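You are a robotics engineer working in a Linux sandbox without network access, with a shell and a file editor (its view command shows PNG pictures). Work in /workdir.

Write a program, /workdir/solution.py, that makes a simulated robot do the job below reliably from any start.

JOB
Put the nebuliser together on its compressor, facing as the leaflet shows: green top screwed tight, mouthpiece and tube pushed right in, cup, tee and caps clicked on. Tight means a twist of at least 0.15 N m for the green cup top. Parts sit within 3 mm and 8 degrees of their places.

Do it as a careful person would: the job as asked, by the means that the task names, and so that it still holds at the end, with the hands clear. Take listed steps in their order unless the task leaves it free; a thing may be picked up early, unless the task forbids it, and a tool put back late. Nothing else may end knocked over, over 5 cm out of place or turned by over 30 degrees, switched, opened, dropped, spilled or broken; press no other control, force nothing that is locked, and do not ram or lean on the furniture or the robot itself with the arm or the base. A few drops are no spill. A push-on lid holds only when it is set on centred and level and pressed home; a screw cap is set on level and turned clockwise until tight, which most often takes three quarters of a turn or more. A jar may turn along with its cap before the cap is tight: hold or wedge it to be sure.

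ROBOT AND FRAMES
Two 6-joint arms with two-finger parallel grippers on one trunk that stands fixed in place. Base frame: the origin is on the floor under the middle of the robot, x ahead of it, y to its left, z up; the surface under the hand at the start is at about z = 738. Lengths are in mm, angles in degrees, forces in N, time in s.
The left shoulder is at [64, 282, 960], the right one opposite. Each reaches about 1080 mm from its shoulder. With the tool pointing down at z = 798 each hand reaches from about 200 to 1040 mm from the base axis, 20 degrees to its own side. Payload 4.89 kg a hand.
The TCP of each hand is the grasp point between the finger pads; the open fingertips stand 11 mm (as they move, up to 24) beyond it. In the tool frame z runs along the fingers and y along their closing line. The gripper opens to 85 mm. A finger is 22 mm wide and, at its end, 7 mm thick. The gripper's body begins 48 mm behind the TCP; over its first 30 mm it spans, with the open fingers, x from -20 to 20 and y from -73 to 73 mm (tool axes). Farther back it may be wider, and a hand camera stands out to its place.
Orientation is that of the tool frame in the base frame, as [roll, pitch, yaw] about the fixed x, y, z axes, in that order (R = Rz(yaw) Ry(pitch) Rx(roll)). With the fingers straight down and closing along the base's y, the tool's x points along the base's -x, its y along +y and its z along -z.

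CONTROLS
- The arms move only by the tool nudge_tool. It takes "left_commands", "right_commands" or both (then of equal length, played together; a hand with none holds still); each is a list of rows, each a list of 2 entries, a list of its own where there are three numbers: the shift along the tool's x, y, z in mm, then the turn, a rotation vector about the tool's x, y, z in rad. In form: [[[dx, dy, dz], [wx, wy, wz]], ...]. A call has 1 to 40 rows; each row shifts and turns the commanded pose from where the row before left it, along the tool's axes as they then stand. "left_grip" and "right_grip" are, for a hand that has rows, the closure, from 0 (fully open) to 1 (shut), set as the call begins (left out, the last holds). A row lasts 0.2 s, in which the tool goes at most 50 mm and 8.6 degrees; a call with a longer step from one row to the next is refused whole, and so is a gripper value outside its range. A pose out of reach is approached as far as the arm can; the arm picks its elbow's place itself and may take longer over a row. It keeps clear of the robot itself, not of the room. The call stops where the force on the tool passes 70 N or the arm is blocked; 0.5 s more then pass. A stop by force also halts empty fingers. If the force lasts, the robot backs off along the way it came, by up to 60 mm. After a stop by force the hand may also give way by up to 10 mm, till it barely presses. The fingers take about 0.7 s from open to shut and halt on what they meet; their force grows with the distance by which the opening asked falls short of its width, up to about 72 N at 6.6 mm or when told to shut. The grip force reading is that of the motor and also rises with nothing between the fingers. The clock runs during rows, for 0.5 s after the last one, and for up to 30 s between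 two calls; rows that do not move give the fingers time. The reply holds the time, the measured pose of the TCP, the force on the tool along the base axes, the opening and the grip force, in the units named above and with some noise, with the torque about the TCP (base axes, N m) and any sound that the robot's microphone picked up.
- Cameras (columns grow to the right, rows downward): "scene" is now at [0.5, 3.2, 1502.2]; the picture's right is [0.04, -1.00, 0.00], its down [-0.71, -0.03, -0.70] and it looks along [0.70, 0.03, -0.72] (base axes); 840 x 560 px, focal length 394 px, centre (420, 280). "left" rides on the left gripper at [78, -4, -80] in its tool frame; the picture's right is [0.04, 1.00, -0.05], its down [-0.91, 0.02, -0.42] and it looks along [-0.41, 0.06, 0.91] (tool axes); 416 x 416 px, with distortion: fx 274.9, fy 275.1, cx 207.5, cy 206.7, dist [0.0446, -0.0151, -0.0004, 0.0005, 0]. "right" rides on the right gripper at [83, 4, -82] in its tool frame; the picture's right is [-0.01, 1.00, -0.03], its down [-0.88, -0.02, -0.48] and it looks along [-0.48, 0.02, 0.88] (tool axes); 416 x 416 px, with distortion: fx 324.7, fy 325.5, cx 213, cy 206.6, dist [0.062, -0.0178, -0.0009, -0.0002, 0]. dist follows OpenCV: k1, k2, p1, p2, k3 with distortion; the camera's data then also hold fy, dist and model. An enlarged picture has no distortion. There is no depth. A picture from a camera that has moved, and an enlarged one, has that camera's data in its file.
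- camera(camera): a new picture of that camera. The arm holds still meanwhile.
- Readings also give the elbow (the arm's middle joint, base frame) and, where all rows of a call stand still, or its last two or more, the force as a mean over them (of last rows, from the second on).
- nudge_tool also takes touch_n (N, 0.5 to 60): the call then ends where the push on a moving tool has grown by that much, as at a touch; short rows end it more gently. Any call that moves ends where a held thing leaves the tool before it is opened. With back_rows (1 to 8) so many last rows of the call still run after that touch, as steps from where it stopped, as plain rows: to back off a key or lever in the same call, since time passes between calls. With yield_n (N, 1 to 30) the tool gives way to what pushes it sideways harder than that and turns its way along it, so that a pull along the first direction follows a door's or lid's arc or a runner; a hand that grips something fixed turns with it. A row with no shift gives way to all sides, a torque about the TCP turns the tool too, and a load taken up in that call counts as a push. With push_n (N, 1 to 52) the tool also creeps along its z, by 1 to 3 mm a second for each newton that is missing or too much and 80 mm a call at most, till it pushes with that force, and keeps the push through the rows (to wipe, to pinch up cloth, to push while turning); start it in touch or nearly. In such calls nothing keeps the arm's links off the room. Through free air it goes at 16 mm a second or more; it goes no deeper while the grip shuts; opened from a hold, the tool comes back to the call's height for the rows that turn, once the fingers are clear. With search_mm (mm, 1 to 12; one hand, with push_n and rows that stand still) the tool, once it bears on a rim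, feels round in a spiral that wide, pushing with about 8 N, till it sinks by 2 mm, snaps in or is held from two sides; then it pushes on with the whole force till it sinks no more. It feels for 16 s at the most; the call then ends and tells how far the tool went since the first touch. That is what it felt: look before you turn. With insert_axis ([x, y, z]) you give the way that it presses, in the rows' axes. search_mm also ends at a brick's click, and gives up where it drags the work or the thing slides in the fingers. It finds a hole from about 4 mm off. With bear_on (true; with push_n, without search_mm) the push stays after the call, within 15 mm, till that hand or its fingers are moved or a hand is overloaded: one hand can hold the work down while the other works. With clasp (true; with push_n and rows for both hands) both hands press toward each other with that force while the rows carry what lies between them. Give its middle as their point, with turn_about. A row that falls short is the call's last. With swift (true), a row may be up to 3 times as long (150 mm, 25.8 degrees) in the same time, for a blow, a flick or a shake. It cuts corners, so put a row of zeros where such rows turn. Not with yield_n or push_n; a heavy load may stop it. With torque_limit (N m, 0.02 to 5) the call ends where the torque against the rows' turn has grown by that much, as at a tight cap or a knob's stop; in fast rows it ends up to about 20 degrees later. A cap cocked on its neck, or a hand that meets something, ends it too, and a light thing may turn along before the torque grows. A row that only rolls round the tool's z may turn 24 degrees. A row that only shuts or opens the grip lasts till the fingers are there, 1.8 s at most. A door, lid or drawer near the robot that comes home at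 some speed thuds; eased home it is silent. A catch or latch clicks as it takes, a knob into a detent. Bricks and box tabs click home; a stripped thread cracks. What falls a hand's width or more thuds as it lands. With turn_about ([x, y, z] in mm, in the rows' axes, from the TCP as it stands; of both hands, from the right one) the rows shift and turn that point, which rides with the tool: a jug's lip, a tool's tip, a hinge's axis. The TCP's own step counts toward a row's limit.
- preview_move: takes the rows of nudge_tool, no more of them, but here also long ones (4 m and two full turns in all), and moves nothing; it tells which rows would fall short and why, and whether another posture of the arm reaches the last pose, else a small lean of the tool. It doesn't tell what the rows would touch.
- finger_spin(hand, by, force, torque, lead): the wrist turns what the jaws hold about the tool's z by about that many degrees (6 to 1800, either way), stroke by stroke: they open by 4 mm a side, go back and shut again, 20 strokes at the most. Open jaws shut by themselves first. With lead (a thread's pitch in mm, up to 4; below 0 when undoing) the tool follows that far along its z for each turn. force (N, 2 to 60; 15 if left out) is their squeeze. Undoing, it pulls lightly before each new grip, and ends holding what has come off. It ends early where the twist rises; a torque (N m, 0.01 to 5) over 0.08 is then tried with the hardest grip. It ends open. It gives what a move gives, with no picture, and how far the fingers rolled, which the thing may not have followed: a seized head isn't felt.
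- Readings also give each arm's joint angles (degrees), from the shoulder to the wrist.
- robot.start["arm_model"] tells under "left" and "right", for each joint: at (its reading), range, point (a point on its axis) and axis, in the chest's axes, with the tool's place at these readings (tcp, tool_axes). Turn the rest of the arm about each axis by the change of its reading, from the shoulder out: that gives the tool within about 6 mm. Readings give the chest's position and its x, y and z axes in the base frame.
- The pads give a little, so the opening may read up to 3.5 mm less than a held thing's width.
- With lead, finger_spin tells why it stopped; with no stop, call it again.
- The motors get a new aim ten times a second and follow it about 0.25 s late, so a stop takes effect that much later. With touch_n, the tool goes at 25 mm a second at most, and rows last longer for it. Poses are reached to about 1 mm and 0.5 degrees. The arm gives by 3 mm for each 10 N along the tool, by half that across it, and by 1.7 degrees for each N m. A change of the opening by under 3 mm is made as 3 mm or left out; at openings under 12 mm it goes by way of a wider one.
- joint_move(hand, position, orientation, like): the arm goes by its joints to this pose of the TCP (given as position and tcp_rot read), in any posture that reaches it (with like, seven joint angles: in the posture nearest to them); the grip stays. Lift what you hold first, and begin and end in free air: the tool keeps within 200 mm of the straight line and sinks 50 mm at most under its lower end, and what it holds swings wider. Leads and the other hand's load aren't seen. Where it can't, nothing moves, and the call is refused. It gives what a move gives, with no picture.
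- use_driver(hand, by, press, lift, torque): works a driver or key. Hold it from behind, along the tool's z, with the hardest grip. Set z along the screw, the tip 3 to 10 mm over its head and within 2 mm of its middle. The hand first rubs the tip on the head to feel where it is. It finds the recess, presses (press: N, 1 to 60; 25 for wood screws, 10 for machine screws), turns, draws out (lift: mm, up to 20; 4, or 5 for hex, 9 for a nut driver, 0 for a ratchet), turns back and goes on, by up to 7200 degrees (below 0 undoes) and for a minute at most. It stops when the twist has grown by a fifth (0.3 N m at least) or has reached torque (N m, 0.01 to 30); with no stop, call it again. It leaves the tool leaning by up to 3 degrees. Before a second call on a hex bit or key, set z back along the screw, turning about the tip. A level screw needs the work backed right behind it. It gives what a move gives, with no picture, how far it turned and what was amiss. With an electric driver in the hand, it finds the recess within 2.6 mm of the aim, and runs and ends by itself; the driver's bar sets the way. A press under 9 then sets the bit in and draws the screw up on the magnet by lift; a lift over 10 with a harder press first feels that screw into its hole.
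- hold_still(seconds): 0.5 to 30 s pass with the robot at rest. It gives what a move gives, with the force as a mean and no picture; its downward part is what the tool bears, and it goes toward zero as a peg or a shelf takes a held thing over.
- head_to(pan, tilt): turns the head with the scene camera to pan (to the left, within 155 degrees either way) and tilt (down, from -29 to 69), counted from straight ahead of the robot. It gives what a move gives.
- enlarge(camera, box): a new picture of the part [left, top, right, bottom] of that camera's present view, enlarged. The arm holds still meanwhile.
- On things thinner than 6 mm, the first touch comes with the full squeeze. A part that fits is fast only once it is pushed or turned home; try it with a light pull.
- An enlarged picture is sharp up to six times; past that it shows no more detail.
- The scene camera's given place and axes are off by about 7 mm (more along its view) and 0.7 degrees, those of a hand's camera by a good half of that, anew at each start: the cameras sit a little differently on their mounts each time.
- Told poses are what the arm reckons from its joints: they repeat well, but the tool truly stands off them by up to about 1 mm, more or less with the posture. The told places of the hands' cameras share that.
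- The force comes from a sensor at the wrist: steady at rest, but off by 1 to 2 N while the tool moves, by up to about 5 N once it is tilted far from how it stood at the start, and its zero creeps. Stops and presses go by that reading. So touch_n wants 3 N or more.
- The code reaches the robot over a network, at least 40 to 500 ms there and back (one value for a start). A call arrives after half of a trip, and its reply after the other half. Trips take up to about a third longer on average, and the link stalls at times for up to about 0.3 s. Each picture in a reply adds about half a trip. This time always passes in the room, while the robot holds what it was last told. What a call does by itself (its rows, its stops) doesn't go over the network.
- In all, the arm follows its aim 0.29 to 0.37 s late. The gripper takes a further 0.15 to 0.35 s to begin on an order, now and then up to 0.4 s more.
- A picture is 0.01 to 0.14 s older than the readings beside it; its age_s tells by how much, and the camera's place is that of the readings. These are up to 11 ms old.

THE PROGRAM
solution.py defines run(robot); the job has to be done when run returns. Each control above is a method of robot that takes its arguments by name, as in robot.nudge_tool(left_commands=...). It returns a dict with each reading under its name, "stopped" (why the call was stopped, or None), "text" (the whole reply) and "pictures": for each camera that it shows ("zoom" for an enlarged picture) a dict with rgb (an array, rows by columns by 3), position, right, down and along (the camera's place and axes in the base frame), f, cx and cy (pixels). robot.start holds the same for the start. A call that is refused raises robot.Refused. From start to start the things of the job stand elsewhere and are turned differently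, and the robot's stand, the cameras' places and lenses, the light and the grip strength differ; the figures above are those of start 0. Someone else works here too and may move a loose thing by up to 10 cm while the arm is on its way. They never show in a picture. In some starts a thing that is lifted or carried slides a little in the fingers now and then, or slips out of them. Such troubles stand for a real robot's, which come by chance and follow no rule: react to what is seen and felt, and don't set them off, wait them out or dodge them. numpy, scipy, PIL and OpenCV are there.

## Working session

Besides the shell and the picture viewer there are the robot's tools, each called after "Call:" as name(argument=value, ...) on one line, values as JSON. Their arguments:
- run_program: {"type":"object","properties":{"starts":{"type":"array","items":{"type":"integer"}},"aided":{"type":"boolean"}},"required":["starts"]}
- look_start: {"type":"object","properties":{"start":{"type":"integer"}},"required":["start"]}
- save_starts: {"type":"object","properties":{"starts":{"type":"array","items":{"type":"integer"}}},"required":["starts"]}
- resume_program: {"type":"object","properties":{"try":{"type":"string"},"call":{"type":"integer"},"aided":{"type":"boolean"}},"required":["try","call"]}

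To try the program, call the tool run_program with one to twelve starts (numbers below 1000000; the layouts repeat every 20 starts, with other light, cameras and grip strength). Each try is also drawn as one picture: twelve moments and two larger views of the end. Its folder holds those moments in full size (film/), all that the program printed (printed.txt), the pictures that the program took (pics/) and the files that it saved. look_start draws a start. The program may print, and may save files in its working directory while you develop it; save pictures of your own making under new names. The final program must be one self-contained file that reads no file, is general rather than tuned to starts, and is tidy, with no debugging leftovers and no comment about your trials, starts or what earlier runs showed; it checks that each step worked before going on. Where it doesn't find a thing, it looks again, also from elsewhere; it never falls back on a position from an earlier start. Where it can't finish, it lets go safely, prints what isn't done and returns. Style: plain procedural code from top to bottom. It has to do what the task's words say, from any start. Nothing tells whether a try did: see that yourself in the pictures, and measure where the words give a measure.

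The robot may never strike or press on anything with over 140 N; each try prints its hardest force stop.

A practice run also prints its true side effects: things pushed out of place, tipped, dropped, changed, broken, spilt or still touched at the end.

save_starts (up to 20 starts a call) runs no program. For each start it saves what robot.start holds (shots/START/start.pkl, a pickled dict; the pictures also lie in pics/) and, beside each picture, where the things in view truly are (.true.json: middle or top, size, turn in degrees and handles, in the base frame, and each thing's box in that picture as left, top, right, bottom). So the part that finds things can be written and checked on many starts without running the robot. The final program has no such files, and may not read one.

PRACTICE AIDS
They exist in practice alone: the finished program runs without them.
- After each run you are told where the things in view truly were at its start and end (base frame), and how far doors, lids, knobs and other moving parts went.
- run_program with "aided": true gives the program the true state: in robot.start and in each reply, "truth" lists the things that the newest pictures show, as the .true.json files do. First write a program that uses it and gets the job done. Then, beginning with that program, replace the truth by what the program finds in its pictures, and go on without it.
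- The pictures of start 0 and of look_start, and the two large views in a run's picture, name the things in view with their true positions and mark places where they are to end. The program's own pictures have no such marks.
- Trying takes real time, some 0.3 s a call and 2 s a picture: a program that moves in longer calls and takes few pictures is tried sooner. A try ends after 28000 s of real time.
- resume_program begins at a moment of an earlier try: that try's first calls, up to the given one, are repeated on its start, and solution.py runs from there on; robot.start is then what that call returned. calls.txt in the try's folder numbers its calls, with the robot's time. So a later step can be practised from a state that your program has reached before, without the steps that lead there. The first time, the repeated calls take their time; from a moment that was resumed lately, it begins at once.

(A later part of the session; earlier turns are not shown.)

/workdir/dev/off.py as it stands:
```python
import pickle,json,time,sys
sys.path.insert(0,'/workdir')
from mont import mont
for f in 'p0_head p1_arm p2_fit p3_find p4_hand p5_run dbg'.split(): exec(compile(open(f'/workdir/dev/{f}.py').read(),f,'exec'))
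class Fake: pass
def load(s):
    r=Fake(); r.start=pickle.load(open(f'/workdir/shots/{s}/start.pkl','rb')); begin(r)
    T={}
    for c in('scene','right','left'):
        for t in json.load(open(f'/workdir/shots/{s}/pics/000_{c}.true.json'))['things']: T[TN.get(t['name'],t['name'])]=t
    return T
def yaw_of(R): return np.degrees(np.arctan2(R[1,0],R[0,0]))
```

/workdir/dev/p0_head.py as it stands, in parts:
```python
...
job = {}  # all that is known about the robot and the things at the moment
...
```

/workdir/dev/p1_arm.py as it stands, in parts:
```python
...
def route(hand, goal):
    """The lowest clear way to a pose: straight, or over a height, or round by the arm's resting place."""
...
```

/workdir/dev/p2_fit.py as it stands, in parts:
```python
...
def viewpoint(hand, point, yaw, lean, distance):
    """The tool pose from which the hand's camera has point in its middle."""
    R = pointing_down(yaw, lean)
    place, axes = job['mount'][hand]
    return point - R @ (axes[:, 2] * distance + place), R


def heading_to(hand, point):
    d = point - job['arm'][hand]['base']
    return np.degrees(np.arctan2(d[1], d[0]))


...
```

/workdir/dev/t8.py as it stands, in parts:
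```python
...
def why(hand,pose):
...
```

Call:
run_program(starts=[118,104,101,102,103,105,106,107,110,111])

```text
start 118: the program ran to its end; ended at 2172 s after 1427 calls; force stops 0; side effects: none; picture: runs/020_start118/film.png
truly, at the start (base frame, mm): nebuliser compressor middle [777.0, -66.0, 784.0], turned 177.0 degrees; felt filter middle [581.0, 193.0, 748.0], turned 127.0 degrees; blue jet baffle middle [690.0, 137.0, 760.0], turned 173.0 degrees; mouthpiece middle [753.0, -279.0, 755.0], turned -33.0 degrees; ribbed tube middle [885.0, -356.0, 751.0], turned 52.0 degrees; filter cover middle [685.0, -360.0, 750.0], turned 115.0 degrees; nebuliser cup middle [799.0, 453.0, 757.0], turned -115.0 degrees; green cup top middle [570.0, -286.0, 757.0], turned -32.0 degrees; white tee piece middle [740.0, 93.0, 752.0], turned -105.0 degrees; orange valve cap middle [890.0, 125.0, 744.0], turned -53.0 degrees; drying rack middle [806.0, -253.0, 746.0], turned -95.0 degrees
truly, at the end (base frame, mm): nebuliser compressor middle [779.0, -63.0, 784.0], turned 175.0 degrees; felt filter middle [714.0, -94.0, 821.0], turned 80.0 degrees; blue jet baffle middle [805.0, -61.0, 860.0], turned 155.0 degrees; mouthpiece middle [853.0, -63.0, 916.0], turned 177.0 degrees; ribbed tube middle [729.0, -55.0, 915.0], turned 175.0 degrees; filter cover middle [713.0, -94.0, 823.0], turned 175.0 degrees; nebuliser cup middle [805.0, -61.0, 845.0], turned 131.0 degrees; green cup top middle [805.0, -61.0, 880.0], turned -152.0 degrees; white tee piece middle [804.0, -61.0, 913.0], turned 177.0 degrees; orange valve cap middle [804.0, -61.0, 941.0], turned -70.0 degrees
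filter: the filter slipped out of the fingers
mouthpiece: the mouthpiece slipped out of the fingers
mouthpiece: the mouthpiece slipped out of the fingers
tube: no hand can hold the tee
tube: no clear way for the right hand
tube: no hand can hold the tee
tube: no clear way for the right hand
tube: no hand can hold the tee
tube: the compressor is not where it was
The nebuliser is put together.

start 104: the program ran to its end; ended at 1140 s after 860 calls; force stops 0; side effects: none; picture: runs/020_start104/film.png
truly, at the start (base frame, mm): nebuliser compressor middle [722.0, 4.0, 776.0], turned -169.0 degrees; felt filter middle [918.0, -216.0, 742.0], turned -155.0 degrees; blue jet baffle middle [843.0, 114.0, 754.0], turned 61.0 degrees; mouthpiece middle [747.0, -232.0, 750.0], turned -50.0 degrees; ribbed tube middle [884.0, -300.0, 745.0], turned -162.0 degrees; filter cover middle [711.0, 155.0, 744.0], turned 26.0 degrees; nebuliser cup middle [749.0, 398.0, 751.0], turned 53.0 degrees; green cup top middle [605.0, 250.0, 751.0], turned -168.0 degrees; white tee piece middle [884.0, 186.0, 746.0], turned -142.0 degrees; orange valve cap middle [746.0, 255.0, 738.0], turned 125.0 degrees; drying rack middle [787.0, -236.0, 740.0], turned -50.0 degrees
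truly, at the end (base frame, mm): nebuliser compressor middle [722.0, 5.0, 776.0], turned -169.0 degrees; blue jet baffle middle [744.0, 14.0, 848.0], turned 43.0 degrees; mouthpiece middle [790.0, 22.0, 899.0], turned -170.0 degrees; ribbed tube middle [675.0, 1.0, 899.0], turned -170.0 degrees; filter cover middle [670.0, -40.0, 813.0], turned 9.0 degrees; nebuliser cup middle [744.0, 13.0, 833.0], turned 164.0 degrees; green cup top middle [744.0, 13.0, 866.0], turned -41.0 degrees; white tee piece middle [744.0, 13.0, 897.0], turned -169.0 degrees; orange valve cap middle [744.0, 13.0, 924.0], turned 107.0 degrees
The nebuliser is put together.

start 101: the program ran to its end; ended at 1205 s after 844 calls; force stops 0; side effects: none; picture: runs/020_start101/film.png
truly, at the start (base frame, mm): nebuliser compressor middle [636.0, -14.0, 795.0], turned -98.0 degrees; felt filter middle [474.0, -253.0, 760.0], turned 64.0 degrees; blue jet baffle middle [434.0, 100.0, 772.0], turned -17.0 degrees; mouthpiece middle [486.0, -133.0, 762.0], turned 138.0 degrees; ribbed tube middle [591.0, -374.0, 763.0], turned -34.0 degrees; filter cover middle [638.0, -148.0, 762.0], turned 89.0 degrees; nebuliser cup middle [752.0, 131.0, 769.0], turned 1.0 degrees; green cup top middle [439.0, 295.0, 769.0], turned -26.0 degrees; white tee piece middle [648.0, 196.0, 779.0], turned -62.0 degrees; orange valve cap middle [561.0, 225.0, 756.0], turned 163.0 degrees; drying rack middle [689.0, -263.0, 758.0], turned 102.0 degrees; cactus middle [929.0, -450.0, 830.0], turned -91.0 degrees; nebuliser leaflet middle [910.0, -53.0, 889.0], turned -92.0 degrees
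truly, at the end (base frame, mm): nebuliser compressor middle [633.0, -15.0, 795.0], turned -107.0 degrees; mouthpiece middle [650.0, 53.0, 919.0], turned -107.0 degrees; ribbed tube middle [615.0, -59.0, 919.0], turned -108.0 degrees; filter cover middle [648.0, -82.0, 831.0], turned 72.0 degrees; nebuliser cup middle [636.0, 9.0, 852.0], turned 145.0 degrees; green cup top middle [636.0, 9.0, 885.0], turned 75.0 degrees; white tee piece middle [636.0, 9.0, 917.0], turned -108.0 degrees; orange valve cap middle [636.0, 9.0, 943.0], turned 145.0 degrees
The nebuliser is put together.

start 102: the program ran to its end; ended at 1563 s after 879 calls; force stops 0; side effects: none; picture: runs/020_start102/film.png
truly, at the start (base frame, mm): nebuliser compressor middle [647.0, -8.0, 791.0], turned 143.0 degrees; felt filter middle [587.0, -193.0, 754.0], turned -42.0 degrees; blue jet baffle middle [506.0, 406.0, 767.0], turned -29.0 degrees; mouthpiece middle [708.0, -247.0, 762.0], turned -95.0 degrees; ribbed tube middle [860.0, -153.0, 757.0], turned 153.0 degrees; filter cover middle [879.0, 36.0, 756.0], turned -10.0 degrees; nebuliser cup middle [527.0, 139.0, 769.0], turned -82.0 degrees; green cup top middle [541.0, 256.0, 763.0], turned 28.0 degrees; white tee piece middle [661.0, 212.0, 758.0], turned -58.0 degrees; orange valve cap middle [859.0, 242.0, 749.0], turned -176.0 degrees
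truly, at the end (base frame, mm): nebuliser compressor middle [648.0, -6.0, 791.0], turned 140.0 degrees; blue jet baffle middle [670.0, -20.0, 870.0], turned -98.0 degrees; mouthpiece middle [711.0, -51.0, 927.0], turned 142.0 degrees; ribbed tube middle [609.0, 28.0, 927.0], turned 143.0 degrees; filter cover middle [574.0, 7.0, 831.0], turned -40.0 degrees; nebuliser cup middle [671.0, -20.0, 854.0], turned -89.0 degrees; green cup top middle [671.0, -19.0, 890.0], turned -145.0 degrees; white tee piece middle [671.0, -19.0, 925.0], turned -38.0 degrees; orange valve cap middle [671.0, -19.0, 954.0], turned 161.0 degrees
tube: no hand can hold the tee
The nebuliser is put together.

start 103: the program ran to its end; ended at 1327 s after 919 calls; force stops 0; side effects: none; picture: runs/020_start103/film.png
truly, at the start (base frame, mm): nebuliser compressor middle [709.0, 54.0, 792.0], turned 107.0 degrees; felt filter middle [762.0, 352.0, 755.0], turned 63.0 degrees; blue jet baffle middle [483.0, 100.0, 768.0], turned -85.0 degrees; mouthpiece middle [703.0, -116.0, 760.0], turned -136.0 degrees; ribbed tube middle [878.0, -236.0, 758.0], turned 106.0 degrees; filter cover middle [670.0, 412.0, 757.0], turned -89.0 degrees; nebuliser cup middle [672.0, 274.0, 765.0], turned 179.0 degrees; green cup top middle [448.0, 233.0, 764.0], turned 96.0 degrees; white tee piece middle [794.0, 293.0, 759.0], turned -102.0 degrees; orange valve cap middle [559.0, 122.0, 751.0], turned 7.0 degrees; drying rack middle [685.0, -220.0, 753.0], turned -57.0 degrees
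truly, at the end (base frame, mm): nebuliser compressor middle [709.0, 54.0, 792.0], turned 106.0 degrees; felt filter middle [656.0, 105.0, 829.0], turned 33.0 degrees; blue jet baffle middle [721.0, 31.0, 869.0], turned -84.0 degrees; mouthpiece middle [733.0, -17.0, 925.0], turned 106.0 degrees; ribbed tube middle [700.0, 104.0, 925.0], turned 105.0 degrees; filter cover middle [656.0, 106.0, 831.0], turned -75.0 degrees; nebuliser cup middle [720.0, 30.0, 853.0], turned 90.0 degrees; green cup top middle [720.0, 30.0, 889.0], turned -38.0 degrees; white tee piece middle [720.0, 30.0, 922.0], turned -75.0 degrees; orange valve cap middle [720.0, 30.0, 951.0], turned 9.0 degrees
cup: the cup slipped out of the fingers
The nebuliser is put together.

start 105: the program ran to its end; ended at 1242 s after 879 calls; force stops 0; side effects: none; picture: runs/020_start105/film.png
truly, at the start (base frame, mm): nebuliser compressor middle [686.0, -1.0, 791.0], turned -95.0 degrees; felt filter middle [753.0, 374.0, 757.0], turned 3.0 degrees; blue jet baffle middle [736.0, 329.0, 769.0], turned -168.0 degrees; mouthpiece middle [741.0, -277.0, 764.0], turned -178.0 degrees; ribbed tube middle [883.0, -206.0, 760.0], turned 47.0 degrees; filter cover middle [542.0, 103.0, 759.0], turned -111.0 degrees; nebuliser cup middle [653.0, 327.0, 766.0], turned -117.0 degrees; green cup top middle [557.0, -57.0, 765.0], turned -169.0 degrees; white tee piece middle [686.0, 178.0, 761.0], turned -28.0 degrees; orange valve cap middle [527.0, -180.0, 753.0], turned 64.0 degrees; drying rack middle [742.0, -264.0, 755.0], turned -95.0 degrees
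truly, at the end (base frame, mm): nebuliser compressor middle [684.0, -1.0, 791.0], turned -96.0 degrees; felt filter middle [711.0, -63.0, 825.0], turned -48.0 degrees; blue jet baffle middle [683.0, 24.0, 862.0], turned 171.0 degrees; mouthpiece middle [687.0, 69.0, 914.0], turned -95.0 degrees; ribbed tube middle [677.0, -47.0, 914.0], turned -95.0 degrees; filter cover middle [711.0, -63.0, 827.0], turned -104.0 degrees; nebuliser cup middle [683.0, 23.0, 848.0], turned -37.0 degrees; green cup top middle [683.0, 23.0, 881.0], turned 23.0 degrees; white tee piece middle [683.0, 23.0, 912.0], turned -95.0 degrees; orange valve cap middle [683.0, 23.0, 938.0], turned 75.0 degrees
mouthpiece: the mouthpiece slipped out of the fingers
The nebuliser is put together.

start 106: the program ran to its end; ended at 1445 s after 1087 calls; force stops 0; side effects: none; picture: runs/020_start106/film.png
truly, at the start (base frame, mm): nebuliser compressor middle [771.0, -146.0, 791.0], turned 84.0 degrees; felt filter middle [957.0, 197.0, 758.0], turned 169.0 degrees; blue jet baffle middle [661.0, -3.0, 769.0], turned 2.0 degrees; mouthpiece middle [746.0, -324.0, 765.0], turned -119.0 degrees; ribbed tube middle [808.0, -444.0, 763.0], turned -4.0 degrees; filter cover middle [568.0, -439.0, 760.0], turned -55.0 degrees; nebuliser cup middle [751.0, 38.0, 767.0], turned 180.0 degrees; green cup top middle [675.0, 248.0, 766.0], turned -43.0 degrees; white tee piece middle [864.0, 7.0, 762.0], turned 4.0 degrees; orange valve cap middle [637.0, -299.0, 754.0], turned 157.0 degrees; drying rack middle [757.0, -362.0, 756.0], turned -119.0 degrees
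truly, at the end (base frame, mm): nebuliser compressor middle [773.0, -147.0, 791.0], turned 82.0 degrees; felt filter middle [748.0, -85.0, 825.0], turned 147.0 degrees; blue jet baffle middle [774.0, -171.0, 861.0], turned -8.0 degrees; mouthpiece middle [769.0, -215.0, 912.0], turned 83.0 degrees; ribbed tube middle [783.0, -102.0, 912.0], turned 83.0 degrees; filter cover middle [748.0, -85.0, 827.0], turned -97.0 degrees; nebuliser cup middle [774.0, -171.0, 847.0], turned 86.0 degrees; green cup top middle [774.0, -171.0, 879.0], turned -143.0 degrees; white tee piece middle [774.0, -171.0, 910.0], turned 83.0 degrees; orange valve cap middle [774.0, -171.0, 936.0], turned 165.0 degrees
cup: the cup slipped out of the fingers
cup: the cup slipped out of the fingers
The nebuliser is put together.

start 107: the program ran to its end; ended at 1256 s after 955 calls; force stops 0; side effects: none; picture: runs/020_start107/film.png
truly, at the start (base frame, mm): nebuliser compressor middle [636.0, -124.0, 794.0], turned -75.0 degrees; felt filter middle [645.0, 229.0, 757.0], turned 58.0 degrees; blue jet baffle middle [762.0, 302.0, 770.0], turned 85.0 degrees; mouthpiece middle [694.0, -348.0, 759.0], turned -70.0 degrees; ribbed tube middle [852.0, -433.0, 765.0], turned -180.0 degrees; filter cover middle [604.0, -418.0, 759.0], turned -79.0 degrees; nebuliser cup middle [652.0, 287.0, 766.0], turned -25.0 degrees; green cup top middle [644.0, 44.0, 766.0], turned 76.0 degrees; white tee piece middle [756.0, 72.0, 761.0], turned -31.0 degrees; orange valve cap middle [644.0, -260.0, 753.0], turned -73.0 degrees; drying rack middle [804.0, -398.0, 755.0], turned -38.0 degrees
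truly, at the end (base frame, mm): nebuliser compressor middle [635.0, -124.0, 794.0], turned -75.0 degrees; felt filter middle [688.0, -177.0, 831.0], turned -13.0 degrees; blue jet baffle middle [624.0, -100.0, 871.0], turned 10.0 degrees; mouthpiece middle [612.0, -52.0, 927.0], turned -75.0 degrees; ribbed tube middle [644.0, -174.0, 927.0], turned -75.0 degrees; filter cover middle [687.0, -176.0, 833.0], turned -76.0 degrees; nebuliser cup middle [624.0, -100.0, 855.0], turned -32.0 degrees; green cup top middle [624.0, -100.0, 891.0], turned -175.0 degrees; white tee piece middle [624.0, -100.0, 925.0], turned 105.0 degrees; orange valve cap middle [624.0, -100.0, 953.0], turned -147.0 degrees
mouthpiece: the mouthpiece slid in the fingers
The nebuliser is put together.

start 110: the program ran to its end; ended at 218 s after 159 calls; force stops 0; side effects: none; picture: runs/020_start110/film.png
truly, at the start (base frame, mm): nebuliser compressor middle [680.0, -77.0, 785.0], turned -4.0 degrees; felt filter middle [522.0, -287.0, 748.0], turned -129.0 degrees; blue jet baffle middle [532.0, 102.0, 761.0], turned 121.0 degrees; mouthpiece middle [668.0, -311.0, 753.0], turned -81.0 degrees; ribbed tube middle [902.0, -173.0, 751.0], turned -107.0 degrees; filter cover middle [809.0, -152.0, 750.0], turned 145.0 degrees; nebuliser cup middle [587.0, 126.0, 758.0], turned -179.0 degrees; green cup top middle [653.0, 392.0, 757.0], turned 130.0 degrees; white tee piece middle [828.0, 108.0, 752.0], turned 159.0 degrees; orange valve cap middle [700.0, 240.0, 744.0], turned -147.0 degrees; drying rack middle [715.0, -389.0, 746.0], turned -59.0 degrees
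truly, at the end (base frame, mm): nebuliser compressor middle [608.0, -58.0, 785.0], turned -3.0 degrees; felt filter middle [522.0, -287.0, 748.0], turned -129.0 degrees; blue jet baffle middle [532.0, 102.0, 761.0], turned 121.0 degrees; mouthpiece middle [668.0, -311.0, 753.0], turned -81.0 degrees; ribbed tube middle [902.0, -173.0, 751.0], turned -107.0 degrees; filter cover middle [809.0, -152.0, 750.0], turned 145.0 degrees; nebuliser cup middle [587.0, 126.0, 758.0], turned -179.0 degrees; green cup top middle [653.0, 392.0, 757.0], turned 130.0 degrees; white tee piece middle [828.0, 108.0, 752.0], turned 159.0 degrees; orange valve cap middle [700.0, 240.0, 744.0], turned -147.0 degrees
filter: the compressor is not measured well
filter: the left camera gets no view
filter: the left camera gets no view
filter: the left camera gets no view
filter: the left camera gets no view
filter: the left camera gets no view
filter: the left camera gets no view
filter: the left camera gets no view
Not put on: filter, cover, cup, baffle, top, tee, cap, mouthpiece, tube

start 111: the program ran to its end; ended at 1619 s after 1116 calls; force stops 2, the hardest at 84 N; side effects: none; picture: runs/020_start111/film.png
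truly, at the start (base frame, mm): nebuliser compressor middle [600.0, 13.0, 790.0], turned -7.0 degrees; felt filter middle [610.0, 186.0, 756.0], turned -69.0 degrees; blue jet baffle middle [720.0, 185.0, 768.0], turned -146.0 degrees; mouthpiece middle [629.0, -148.0, 759.0], turned -109.0 degrees; ribbed tube middle [886.0, -256.0, 759.0], turned -111.0 degrees; filter cover middle [722.0, -115.0, 758.0], turned -93.0 degrees; nebuliser cup middle [564.0, 378.0, 765.0], turned -165.0 degrees; green cup top middle [504.0, -157.0, 765.0], turned -4.0 degrees; white tee piece middle [812.0, 176.0, 760.0], turned -127.0 degrees; orange valve cap middle [738.0, 232.0, 753.0], turned -156.0 degrees; drying rack middle [742.0, -244.0, 754.0], turned -109.0 degrees
truly, at the end (base frame, mm): nebuliser compressor middle [602.0, 20.0, 790.0], turned -16.0 degrees; felt filter middle [667.0, 36.0, 824.0], turned -105.0 degrees; blue jet baffle middle [578.0, 23.0, 860.0], turned -158.0 degrees; mouthpiece middle [534.0, 9.0, 913.0], turned 17.0 degrees; ribbed tube middle [886.0, -256.0, 759.0], turned -111.0 degrees; filter cover middle [667.0, 36.0, 826.0], turned -15.0 degrees; nebuliser cup middle [578.0, 23.0, 846.0], turned 123.0 degrees; green cup top middle [578.0, 23.0, 879.0], turned 156.0 degrees; white tee piece middle [578.0, 23.0, 910.0], turned -163.0 degrees; orange valve cap middle [578.0, 23.0, 935.0], turned -149.0 degrees
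mouthpiece: no hand can hold the tee
mouthpiece: no clear way for the left hand
mouthpiece: the right hand was stopped: stopped in row 4 (right hand): the force on the tool passed its limit at 84 N (the readings are from after the stop); the commanded pose is now the measured one
mouthpiece: the right hand was stopped: stopped in row 7 (right hand): the force on the tool passed its limit at 77 N (the readings are from after the stop); the commanded pose is now the measured one
mouthpiece: the mouthpiece did not stay where it was put
mouthpiece: the mouthpiece is not found
mouthpiece: the mouthpiece is not found
mouthpiece: the mouthpiece is not found
Not put on: mouthpiece, tube
```

```bash
cd /workdir; cat runs/020_start110/log.txt | cut -c1-200 | head -30; echo ------; sed -n '/DONE cap/,$p' runs/020_start111/log.txt | grep -v '   rec' | cut -c1-220 | head -90
```

```text
cal 0.14 0.9s 1.0555 [581.93 -61.19 812.65] [-2.   -2.45 -2.27 -1.48  1.3   0.  ] [-1.21  0.36 -0.97 -0.02  0.13  0.21]
filter: the compressor is not measured well
cal 0.69 0.9s 1.0623 [581.57 -61.06 812.26] [ 1.33  0.76 -2.76 -0.04  0.13 -0.26] [-1.22 -0.9  -1.96 -0.24  0.15  0.11]
   fit find_rack rack d [-9.   4.8  0. ] [-0.  -0.  -0.8] 0.40 
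   fit find_rack rack d [-9.1  4.7  0. ] [ 0.  -0.  -0.7] 0.67 
   fit find_rack rack d [-14.9   5.   -0. ] [-0.   0.  -0.1] 0.19 
   rec cap scene 1 [692. 236. 738.] -> [701.5 237.  744.6] (0, 0) 0.73 col 0.78 0.1s
   rec cap scene 1 [714. 236. 738.] -> [701.5 237.  744.6] (0, 0) 0.73 col 0.78 0.1s
   rec cap scene 1 [ 528. -292.  738.] -> [ 532.4 -291.3  744.6] (0, 0) 0.15 col 0.07 0.1s
   rec cap left 2 [702. 237. 738.] -> [700.4 239.9 743.9] (3, 0) 0.77 col 0.84 0.2s
   rec top scene 1 [650. 384. 738.] -> [652.9 387.4 758. ] (0, -2) 0.67 col 0.73 0.3s
   rec top scene 1 [678. 406. 738.] -> [652.9 387.4 758. ] (0, -2) 0.67 col 0.73 0.3s
   rec top scene 1 [616. 374. 738.] -> [640.1 388.  757. ] (117, 152) 0.47 col 0.74 0.3s
   rec top scene 1 [626. 410. 738.] -> [652.9 387.5 758. ] (0, -1) 0.67 col 0.73 0.3s
   rec top scene 1 [642. 348. 738.] -> [630.5 371.7 758. ] (180, 1) 0.47 col 0.69 0.3s
   rec top scene 1 [682. 368. 738.] -> [659.9 390.7 762.6] (90, 119) 0.36 col 0.54 0.3s
filter: the left camera gets no view
   rec cap scene 1 [700. 240. 737.] -> [702.2 237.3 743.9] (0, 0) 0.74 col 0.78 0.1s
   rec top scene 1 [650. 384. 738.] -> [652.8 387.5 758. ] (0, -2) 0.67 col 0.73 0.3s
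   rec top scene 1 [678. 406. 738.] -> [652.8 387.5 758. ] (0, -2) 0.67 col 0.73 0.3s
   rec top scene 1 [616. 374. 738.] -> [640.6 388.5 757. ] (117, 151) 0.47 col 0.74 0.3s
   rec top scene 1 [626. 410. 738.] -> [652.8 387.6 758. ] (0, -1) 0.67 col 0.73 0.3s
   rec top scene 1 [642. 348. 738.] -> [630.5 371.5 758. ] (180, 1) 0.48 col 0.70 0.3s
   rec top scene 1 [682. 368. 738.] -> [659.8 391.5 762.6] (90, 121) 0.37 col 0.54 0.3s
filter: the left camera gets no view
   rec cap scene 1 [700. 240. 737.] -> [702.2 237.2 743.9] (0, 0) 0.74 col 0.78 0.1s
   rec top scene 1 [650. 384. 738.] -> [652.9 387.4 758. ] (0, -2) 0.70 col 0.72 0.3s
   rec top scene 1 [678. 406. 738.] -> [652.9 387.4 758. ] (0, -2) 0.69 col 0.72 0.2s
   rec top scene 1 [616. 374. 738.] -> [631.  372.5 758. ] (180, 1) 0.49 col 0.70 0.2s
   rec top scene 1 [626. 410. 738.] -> [652.9 387.4 758. ] (0, -1) 0.69 col 0.72 0.2s
------
DONE cap 620 899.7 
  plan 621 mouthpiece seat right lean 6>4 tip [-0.  -7.5 37.3] room 8.0
   fit take mouthpiece d [ 0.2  0.4 -0. ] [ 0. -0.  0.] 0.78 
  grip mouthpiece 0.3 68.9
   fit take mouthpiece d [-0.2 -0.5 -0.3] [-0.1 -0.5  1. ] 0.77 
   fit has_slid mouthpiece d [ 0.2  0.2 -0.5] [ 0.5 -0.4 -0. ] 0.77 
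   fit has_slid mouthpiece d [ 0.1  0.2 -0.4] [ 0.  -0.7 -0. ] 0.79 
   fit has_slid mouthpiece d [  4.2   0.2 -10.6] [ 0.1 -3.7 -0.3] 0.62 
   fit follow_compressor compressor d [-0.6  0.4  0. ] [-0.  -0.  -1.6] 0.76 
   fit follow_compressor compressor d [-1.1 -0.   0. ] [-0.  -0.  -2.2] 0.74 
   fit follow_compressor compressor d [0.7 1.2 0. ] [ 0.  -0.  -0.2] 0.78 
   fit has_slid mouthpiece d [-0.4  0.  -0.4] [ 0.3 -0.8  0. ] 0.76 
   fit has_slid mouthpiece d [-0.4  0.  -0.3] [ 0.2 -0.5  0. ] 0.77 
   fit has_slid mouthpiece d [  2.7   0.1 -12.1] [ 0.  -7.2 -0. ] 0.62 
   fit follow_compressor compressor d [ 0.2 -0.4  0. ] [0.  0.  0.2] 0.77 
   fit follow_compressor compressor d [ 0.4 -0.4  0. ] [0.  0.  0.4] 0.77 
   fit follow_compressor compressor d [ 1.9 -0.5 -0. ] [ 0.  -0.  -1.9] 0.60 
mouthpiece: no hand can hold the tee
   fit has_slid mouthpiece d [-0.1  0.1 -0.4] [-0.4 -0.4 -0.2] 0.74 
   fit has_slid mouthpiece d [-0.4  0.1 -0.2] [-0.  -0.3 -0.2] 0.76 
   fit has_slid mouthpiece d [-0.6  0.  -0.1] [ 0.  -0.3 -0.1] 0.74 
  adv 662 2.5 short -0.2 F 3.3 aside 1.9
  plan 679 mouthpiece seat right lean 6>5 tip [ 0.  -7.1 40.3] room 8.0
   fit take mouthpiece d [-0.6  0.2  0.1] [-0.  -0.  -0.1] 0.79 
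  grip mouthpiece 0.8 68.0
   fit take mouthpiece d [ 0.2 -0.1 -0.4] [ 0.  -0.6 -0.2] 0.76 
   fit has_slid mouthpiece d [ 0.2  0.2 -0.6] [ 0.2 -0.2 -0.1] 0.75 
   fit has_slid mouthpiece d [-0.1  0.2 -0.3] [ 0.1 -0.5 -0.1] 0.76 
   fit has_slid mouthpiece d [ 2.1  0.  -6.8] [-0.  -2.9  0.1] 0.61 
   fit follow_compressor compressor d [-1.3 -0.3  0. ] [-0.  -0.  -1.6] 0.74 
   fit follow_compressor compressor d [-3.1 -1.6  0. ] [-0.   0.  -3.5] 0.70 
   fit follow_compressor compressor d [-1.4 -0.5  0. ] [-0.  -0.  -1.7] 0.71 
   fit has_slid mouthpiece d [-0.3  0.5 -0.5] [-1.1 -0.8 -0.3] 0.66 
   fit has_slid mouthpiece d [-0.6  0.6 -0.4] [ 0.2 -0.6  0. ] 0.78 
   fit has_slid mouthpiece d [  2.9  -0.  -11. ] [-0.1 -5.7  0.3] 0.62 
   fit follow_compressor compressor d [1.4 0.6 0. ] [0.  0.  1.5] 0.73 
   fit follow_compressor compressor d [1.6 0.6 0. ] [0.  0.  1.7] 0.73 
   fit follow_compressor compressor d [11.2 -5.5 -0. ] [-0.  -0.   9.6] 0.48 
  grip tee 0.6 52.3
  brace left [-0.5  -0.75 -0.43] [2.7 0.6 0.3]
      push [ -0.2   0.4 -20.7] [ 0. -0. -0.] brace [0. 0. 0.] [-1.  0. -3.]
      push [ -0.4   0.2 -19.2] [-1.  0.  2.] brace [0. 0. 0.] [-1.  0. -3.]
      push [ -0.3   0.2 -19.2] [1. 1. 6.] brace [ 0.1 -0.1 -0.1] [-0.  0. -4.]
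      push [ -0.1   0.1 -19. ] [1. 2. 9.] brace [ 0.4 -0.1 -0.1] [-0.  1. -4.]
  adv 716 7 short 19.0 F 9.4 aside 2.5
      push [ -0.1   0.3 -18.9] [-0.  3. 12.] brace [ 0.4 -0.1 -0.2] [ 0.  0. -5.]
      push [  0.4   0.5 -18.6] [-0.  3. 18.] brace [ 0.5 -0.1 -0.7] [ 1.  0. -6.]
  adv 719 14 short 18.4 F 17.6 aside 3.5
      push [  0.4   0.5 -18.7] [-1. -0. 10.] brace [ 0.6 -0.1 -0.5] [ 1.  0. -4.]
      push [  0.4   0.5 -18.9] [-1. -2.  4.] brace [ 0.5 -0.1 -0.4] [ 2.  0. -4.]
      push [  0.4   0.5 -19. ] [0. 0. 4.] brace [ 0.5 -0.1 -0.3] [ 1.  0. -4.]
      push [  0.2   0.2 -19.1] [ 0. -1.  1.] brace [ 0.5 -0.  -0.3] [ 2.  0. -3.]
   ! 726 the right tool went since the first touch: [10.3, -5.8, -0.2] | stopped in row 5 (right hand): it sank and bears again, or is held from two sides; the commanded pose is now the measured one
      push [-4.5  0.2 -8.1] [1. 1. 4.] brace [ 0.7 -0.2 -0.7] [-0.  0. -0.]
      push [-4.4  0.4 -8.1] [2. 2. 9.] brace [ 0.5 -0.3 -0.7] [ 2.  0. -4.]
      push [-4.5  0.3 -7.9] [ 0.  2. 12.] brace [ 0.5 -0.3 -0.8] [ 2. -0. -5.]
      push [-4.3  0.6 -7.9] [ 0.  3. 15.] brace [ 0.4 -0.2 -0.6] [ 5. -0. -9.]
  adv 734 14 short 7.8 F 15.5 aside 2.5
      push [-4.1  0.6 -7. ] [ 2.  4. 22.] brace [ 0.2 -0.1 -1.1] [  4.  -0. -11.]
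      push [-4.2  0.7 -6.8] [ 1.  3. 25.] brace [ 0.3 -0.2 -1.1] [  5.   0. -15.]
      push [-3.4  0.9 -6.6] [ 2.  2. 29.] brace [-0.2 -0.  -1.2] [  4.  -0. -18.]
  adv 740 28 short 6.4 F 28.9 aside 3.1
      push [-3.6  1.4 -6.1] [ 0.  3. 32.] brace [-0.5  0.2 -1.1] [  6.  -2. -24.]
      push [-3.9  1.3 -4.7] [ 0.  2. 37.] brace [-0.2  0.3 -1.9] [  5.  -0. -27.]
      push [-3.4  1.9 -4. ] [ 1.  4. 43.] brace [-0.2  0.5 -1.8] [  5.  -1. -32.]
      push [-3.   1.9 -3.2] [ 0.  3. 47.] brace [-0.6  0.4 -1.2] [  7.  -0. -35.]
      push [-1.7  2.7  0.9] [-4.  0. 42.] brace [ 0.9  0.2 -0.1] [  8.  -0. -33.]
      push [-0.8  2.4  1.7] [-5.  1. 46.] brace [ 0.9  0.5 -0.1] [ 10.  -1. -37.]
      push [-0.5  2.2  2.3] [-4.  3. 52.] brace [ 0.3  0.8 -0.6] [ 11.  -1. -41.]
      push [-0.3  2.   2.5] [-4.  3. 55.] brace [-0.2  0.9 -0.8] [ 11.  -0. -43.]
      push [-0.4  1.7  3.3] [-3.  4. 57.] brace [-0.   1.1 -1.2] [ 10.   2. -43.]
  adv 758 57 short -3.8 F 57.1 aside 4.8
      push [-0.6  2.4  2.2] [-5. -1. 35.] brace [0.6 1.  0.2] [ 10.   5. -38.]
      push [-0.7  1.8  0.9] [-3.  1. 22.] brace [0.6 1.1 1.6] [ 12.  11. -29.]
      push [-0.6  1.4  0.1] [-2. -1. 15.] brace [0.6 1.2 2.2] [ 12.  15. -25.]
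      push [-1.4  1.1 -0.2] [-0. -1.  9.] brace [1.1 1.  2.5] [ 13.  19. -18.]
      push [-1.3  0.9 -0.3] [-1.  0.  5.] brace [1.  0.9 2.5] [ 14.  20. -12.]
      push [-1.4  0.8 -0.3] [-0. -0.  2.] brace [1.2 0.8 2.2] [14. 24. -6.]
mouthpiece: no clear way for the left hand
   ! 781 stopped in row 4 (right hand): the force on the tool passed its limit at 84 N (the readings are from after the stop); the commanded pose is now the measured one
OFF right 8 [  7.57 150.22 109.48] [ -0.36   8.76 -17.75] [25.9, 21.2, 0.0, 99.0, 117.6, 87.1, 21.3] stopped in row 4 (right hand): the force on the tool passed its limit at 84 N (the readings are from after the stop); t
mouthpiece: the right hand was stopped: stopped in row 4 (right hand): the force on the tool passed its limit at 84 N (the readings are from after the stop); the commanded pose is now the measured one
   ! 782 stopped in row 7 (right hand): the force on the tool passed its limit at 77 N (the readings are from after the stop); the commanded pose is now the measured one
OFF right 7 [17.27 35.16 62.01] [ 1.69 -1.24 -7.43] [13.4, 15.9, 0.0, 118.7, 140.7, 85.8, -13.6] stopped in row 7 (right hand): the force on the tool passed its limit at 77 N (the readings are from after the stop); the c
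mouthpiece: the right hand was stopped: stopped in row 7 (right hand): the force on the tool passed its limit at 77 N (the readings are from after the stop); the commanded pose is now the measured one
   fit has_slid mouthpiece d [ 0.1  0.  -0.1] [-0.4 -0.2  0.1] 0.16 
   fit has_slid mouthpiece d [ 0.4 -0.4 -0.3] [-0.1 -0.5  1. ] 0.16 
   fit has_slid mouthpiece d [-16.2  -0.1  -3.2] [-0.   0.1  0.3] 0.40 
  adv 792 2.5 short 9.4 F 3.6 aside 5.0
mouthpiece: the mouthpiece did not stay where it was put
```

View /workdir/runs/020_start111/film.png

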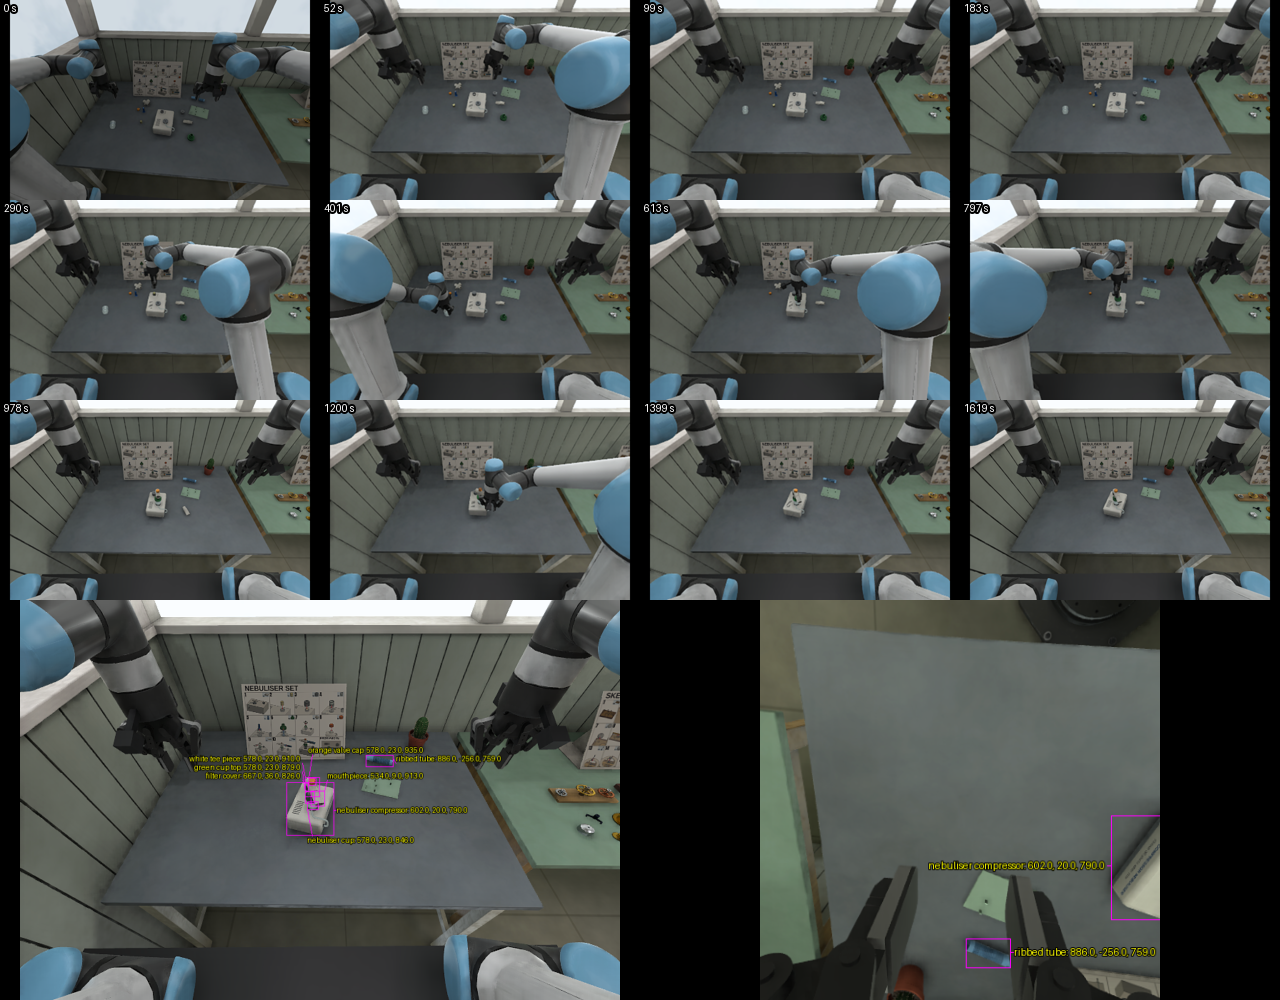

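```bash
cd /workdir && sed -n '/DONE filter/,/DONE cover/p' runs/020_start105/log.txt | grep -v '   rec' | cut -c1-200; echo -----; grep -E 'follow_comp|DONE|brace (left|right)|adv|!' runs/020_start101/log.txt | cut -c1-170 | awk '/follow_comp/{n++; if($NF>b){b=$NF;l=$0}; if(n==3){print l;n=0;b=0};next}{print}'
```

```text
DONE filter 150 247.2 
  plan 151 cover seat left lean 0>0 tip [0.  0.  4.7] room 8.0
   fit take cover d [-0.2  0.2  0. ] [-0. -0. -0.] 0.76 
  grip cover -0.4 26.5
   fit take cover d [-0.2 -0.1  0. ] [ 0.  -0.   0.1] 0.75 
   fit has_slid cover d [-0.   0.1 -0.4] [ 0.4 -0.5  0.4] 0.72 
   fit has_slid cover d [-0.3  0.5 -0.1] [-0.1 -0.5  0.1] 0.76 
   fit has_slid cover d [ 0.2  0.2 -0.6] [ 0.1 -0.4  0. ] 0.76 
   fit follow_compressor compressor d [-0.1  0.4  0. ] [ 0.  -0.  -0.1] 0.67 
   fit follow_compressor compressor d [-0.   0.4  0. ] [ 0.  -0.  -0.1] 0.67 
   fit follow_compressor compressor d [-0.   0.4  0. ] [ 0.  -0.  -0.1] 0.67 
  adv 192 7 short 0.6 F 8.2 aside 2.3
   ! 207 heard: snap
  adv 207 57 short -0.4 F 11.2 aside 5.3
   ! 209 stopped in row 1 (left hand): the held thing left the tool; the commanded pose is now the measured one
   fit follow_compressor compressor d [ 0.3 -0.6  0. ] [-0.  -0.   0.3] 0.69 
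   fit follow_compressor compressor d [ 0.3 -0.6  0. ] [-0.  -0.   0.3] 0.69 
   fit follow_compressor compressor d [ 0.3 -0.6  0. ] [-0.  -0.   0.3] 0.69 
   fit inspect cover d [-0.  -0.1 -0. ] [ 1.5 -0.3  7.5] 0.65 [0.1 0.1 0.1] ax [-0.1 -0.3] yaw -7.6
   fit inspect cover d [ 0.2 -0.1  1.1] [ 1.5 -0.3  7.5] 0.65 [0.1 0.1 0.1] ax [-0.1 -0.3] yaw -7.6
   fit inspect cover d [-0.1 -0.6  1.4] [ 2.8 -1.3  7.5] 0.65 [ 0.6  0.4 -0.1] ax [-1.1 -1.2] yaw -7.9
DONE cover 217 328.6 
-----
   fit follow_compressor compressor d [-0.  -0.5 -0. ] [-0.  0. -0.] 0.74 
  adv 146 7 short -0.1 F 7.5 aside 1.8
   fit follow_compressor compressor d [-0.  -0.1 -0. ] [0. 0. 0.] 0.72 
DONE filter 156 254.4 
   fit follow_compressor compressor d [ 0.2 -0.5  0. ] [-0.   0.   0.1] 0.73 
  adv 199 7 short 1.0 F 8.5 aside 2.1
   ! 217 heard: snap
  adv 217 57 short 0.2 F 14.9 aside 4.4
   ! 219 stopped in row 1 (right hand): the held thing left the tool; the commanded pose is now the measured one
   fit follow_compressor compressor d [ 0.2  0.3 -0. ] [-0.  -0.   0.2] 0.71 
DONE cover 227 340.7 
  adv 253 2.5 short -0.7 F 3.2 aside 1.4
  adv 284 2.5 short -0.8 F 4.3 aside 0.5
   fit follow_compressor compressor d [-0.1  0.4  0. ] [-0.  -0.   0.1] 0.73 
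  adv 331 7 short 0.9 F 9.6 aside 4.1
   ! 347 heard: snap
  adv 347 57 short 1.1 F 23.7 aside 8.2
   fit follow_compressor compressor d [ 0.5 -0.   0. ] [-0.  -0.  -0.2] 0.70 
DONE cup 357 513.0 
   fit follow_compressor compressor d [-0.2  0.1  0. ] [-0.  -0.   0.1] 0.73 
  adv 406 7 short 0.3 F 10.7 aside 2.2
   fit follow_compressor compressor d [-0.  -0.2  0. ] [-0. -0. -0.] 0.71 
DONE baffle 416 584.2 
   fit follow_compressor compressor d [ 0.  -0.1 -0. ] [ 0.  -0.   0.3] 0.73 
  adv 460 7 short 5.0 F 9.2 aside 2.3
   ! 494 stopped in row 9 (left hand): the torque grew by the amount asked; the commanded pose is now the measured one
   fit follow_compressor compressor d [ 0.5 -0.2  0. ] [-0.  -0.  -9.6] 0.72 
DONE top 512 757.1 
   fit follow_compressor compressor d [0.1 0.1 0. ] [-0.  0.  0.] 0.74 
  adv 554 7 short 1.4 F 8.8 aside 3.0
   ! 570 heard: snap
  adv 570 57 short 1.3 F 19.9 aside 1.4
   ! 572 stopped in row 1 (left hand): the held thing left the tool; the commanded pose is now the measured one
   fit follow_compressor compressor d [ 0.2 -0.   0. ] [-0.   0.  -0.2] 0.70 
DONE tee 581 843.4 
   fit follow_compressor compressor d [-0.1 -0.2  0. ] [0.  0.  0.1] 0.71 
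  adv 618 7 short 1.8 F 7.2 aside 3.0
   ! 638 heard: snap
  adv 638 57 short -0.0 F 17.6 aside 1.2
   ! 641 stopped in row 3 (left hand): the held thing left the tool; the commanded pose is now the measured one
   fit follow_compressor compressor d [0.2 0.1 0. ] [-0.   0.  -0.1] 0.71 
DONE cap 648 929.9 
   fit follow_compressor compressor d [-0.6  0.6  0. ] [0.  0.  0.2] 0.81 
   fit follow_compressor compressor d [ 0.1 -0.1  0. ] [0.  0.  0.1] 0.77 
  brace right [-0.87  0.17 -0.46] [0.2 0.7 0.1]
  adv 694 7 short 14.1 F 7.4 aside 0.8
  adv 716 28 short -1.1 F 29.0 aside 0.7
   fit follow_compressor compressor d [1.  1.3 0. ] [-0.   0.  -0.2] 0.72 
DONE mouthpiece 747 1064.1 
   fit follow_compressor compressor d [-0.6  0.2 -0. ] [ 0.   0.  -0.4] 0.61 
   fit follow_compressor compressor d [ 0.  -0.7 -0. ] [0.  0.  0.3] 0.74 
  brace left [ 0.49  0.3  -0.82] [ 0.4 -0.6  2.1]
  adv 792 7 short 12.6 F 9.7 aside 0.7
  adv 815 28 short -0.9 F 30.3 aside 1.1
   fit follow_compressor compressor d [-0.2 -2.2  0. ] [ 0.1 -0.   0.1] 0.73 
DONE tube 843 1194.4 
```

```bash
cd /workdir && cat dev/v1.py; cat > /tmp/t9.py <<'E'
exec(open('/tmp/t8.py').read().split("if __name__")[0])
load(10); job.update(pickle.load(open('runs/020_start110/job.pkl','rb')))
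print({k:(v[0].round(),round(yaw_of(v[1]))) for k,v in job['room'].items()}, job['aim'])
hand='left'; point=np.array([653,387,753.])
for yaw in (-50,45):
    for more, less, other in ((0, 1, 0), (40, 1, 0), (0, 0.6, 10), (80, 0.6, 10), (0, 0.3, 20), (60, -0.6, 20),
                              (140, 0.3, 10), (0, 0, 35), (100, 0, 35), (200, 0, 25)):
        pose = viewpoint(hand, point, heading_to(hand, point) + yaw * less, min(other, 35), 190 + more)
        print(yaw,more,less,other,why(hand,pose),bool(route(hand,pose)))
E
python /tmp/t9.py
```

```text
exec(open('/workdir/dev/off.py').read())
def draw(name,pose,shot,col=(255,0,0),im=None,k=1):
    im=cv2.resize(shot['rgb'].astype('u1'),None,fx=k,fy=k) if im is None else im
    X,a,o,s,w=edge_terms(name,pose,shot,0.5)
    for p,ww in zip(project(shot,X),w):
        if ww>0: cv2.circle(im,tuple(np.round((p+.5)*k-.5).astype(int)),0,col,-1)
    return im
def ctx(e):
    job['done']=e[7]; job['poses']['compressor']=e[8]; job['shapes']['compressor']=job['shapes']['built']=make_shape('compressor',job['done'])
def get(run,s):
    load(s%20); job.update(pickle.load(open(f'/workdir/runs/{run:03d}_start{s}/job.pkl','rb'))); return job['saved']
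{'table': (array([750., -94., 688.]), -6), 'side wall': (array([824., 614., 738.]), -6), 'back wall': (array([1272., -149.,  738.]), -6), 'plant': (array([ 964., -564.,  858.]), 0), 'leaflet': (array([1054., -106.,  866.]), -6)} {'left': (array([ 400. ,  270. , 1157.9]), array([[-1.,  0.,  0.],
       [ 0.,  1.,  0.],
       [-0.,  0., -1.]])), 'right': (array([ 400. , -330. , 1157.9]), array([[-1., -0.,  0.],
       [-0.,  1.,  0.],
       [-0.,  0., -1.]]))}
-50 0 1 0 ('side wall', -42, np.int64(48), array([ 520.,  519., 1089.,   68.]), 562) True
-50 40 1 0 ('side wall', -49, np.int64(48), array([ 505.,  527., 1126.,   68.]), 563) True
-50 0 0.6 10 ('side wall', -57, np.int64(48), array([ 467.,  540., 1072.,   68.]), 580) True
-50 80 0.6 10 ('side wall', -64, np.int64(48), array([ 420.,  552., 1140.,   68.]), 579) True
-50 0 0.3 20 ('side wall', -51, np.int64(48), array([ 409.,  539., 1041.,   68.]), 585) True
-50 60 -0.6 20 ('side wall', 27, np.int64(48), array([ 425.,  459., 1082.,   68.]), 494) True
-50 140 0.3 10 ('side wall', -44, np.int64(48), array([ 384.,  535., 1187.,   68.]), 558) True
-50 0 0 35 ('side wall', -23, np.int64(48), array([343., 519., 975.,  68.]), 584) True
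-50 100 0 35 ('side wall', -4, np.int64(48), array([ 249.,  509., 1028.,   68.]), 569) True
-50 200 0 25 ('side wall', 6, np.int64(48), array([ 229.,  501., 1152.,   68.]), 545) True
45 0 1 0 ('side wall', -48, np.int64(48), array([ 542.,  522., 1089.,   68.]), 570) True
45 40 1 0 ('side wall', -37, np.int64(48), array([ 535.,  512., 1126.,   68.]), 553) True
45 0 0.6 10 ('side wall', -20, np.int64(48), array([ 492.,  499., 1068.,   68.]), 543) True
45 80 0.6 10 ('side wall', 2, np.int64(48), array([ 459.,  481., 1135.,   68.]), 511) True
45 0 0.3 20 ('side wall', -13, np.int64(48), array([ 431.,  499., 1036.,   68.]), 546) True
45 60 -0.6 20 ('side wall', -70, np.int64(48), array([ 364.,  564., 1091.,   68.]), 599) True
45 140 0.3 10 ('side wall', -1, np.int64(48), array([ 412.,  489., 1184.,   68.]), 512) True
45 0 0 35 ('side wall', -23, np.int64(48), array([343., 519., 975.,  68.]), 584) True
45 100 0 35 ('side wall', -4, np.int64(48), array([ 249.,  509., 1028.,   68.]), 569) True
45 200 0 25 ('side wall', 6, np.int64(48), array([ 229.,  501., 1152.,   68.]), 545) True
```

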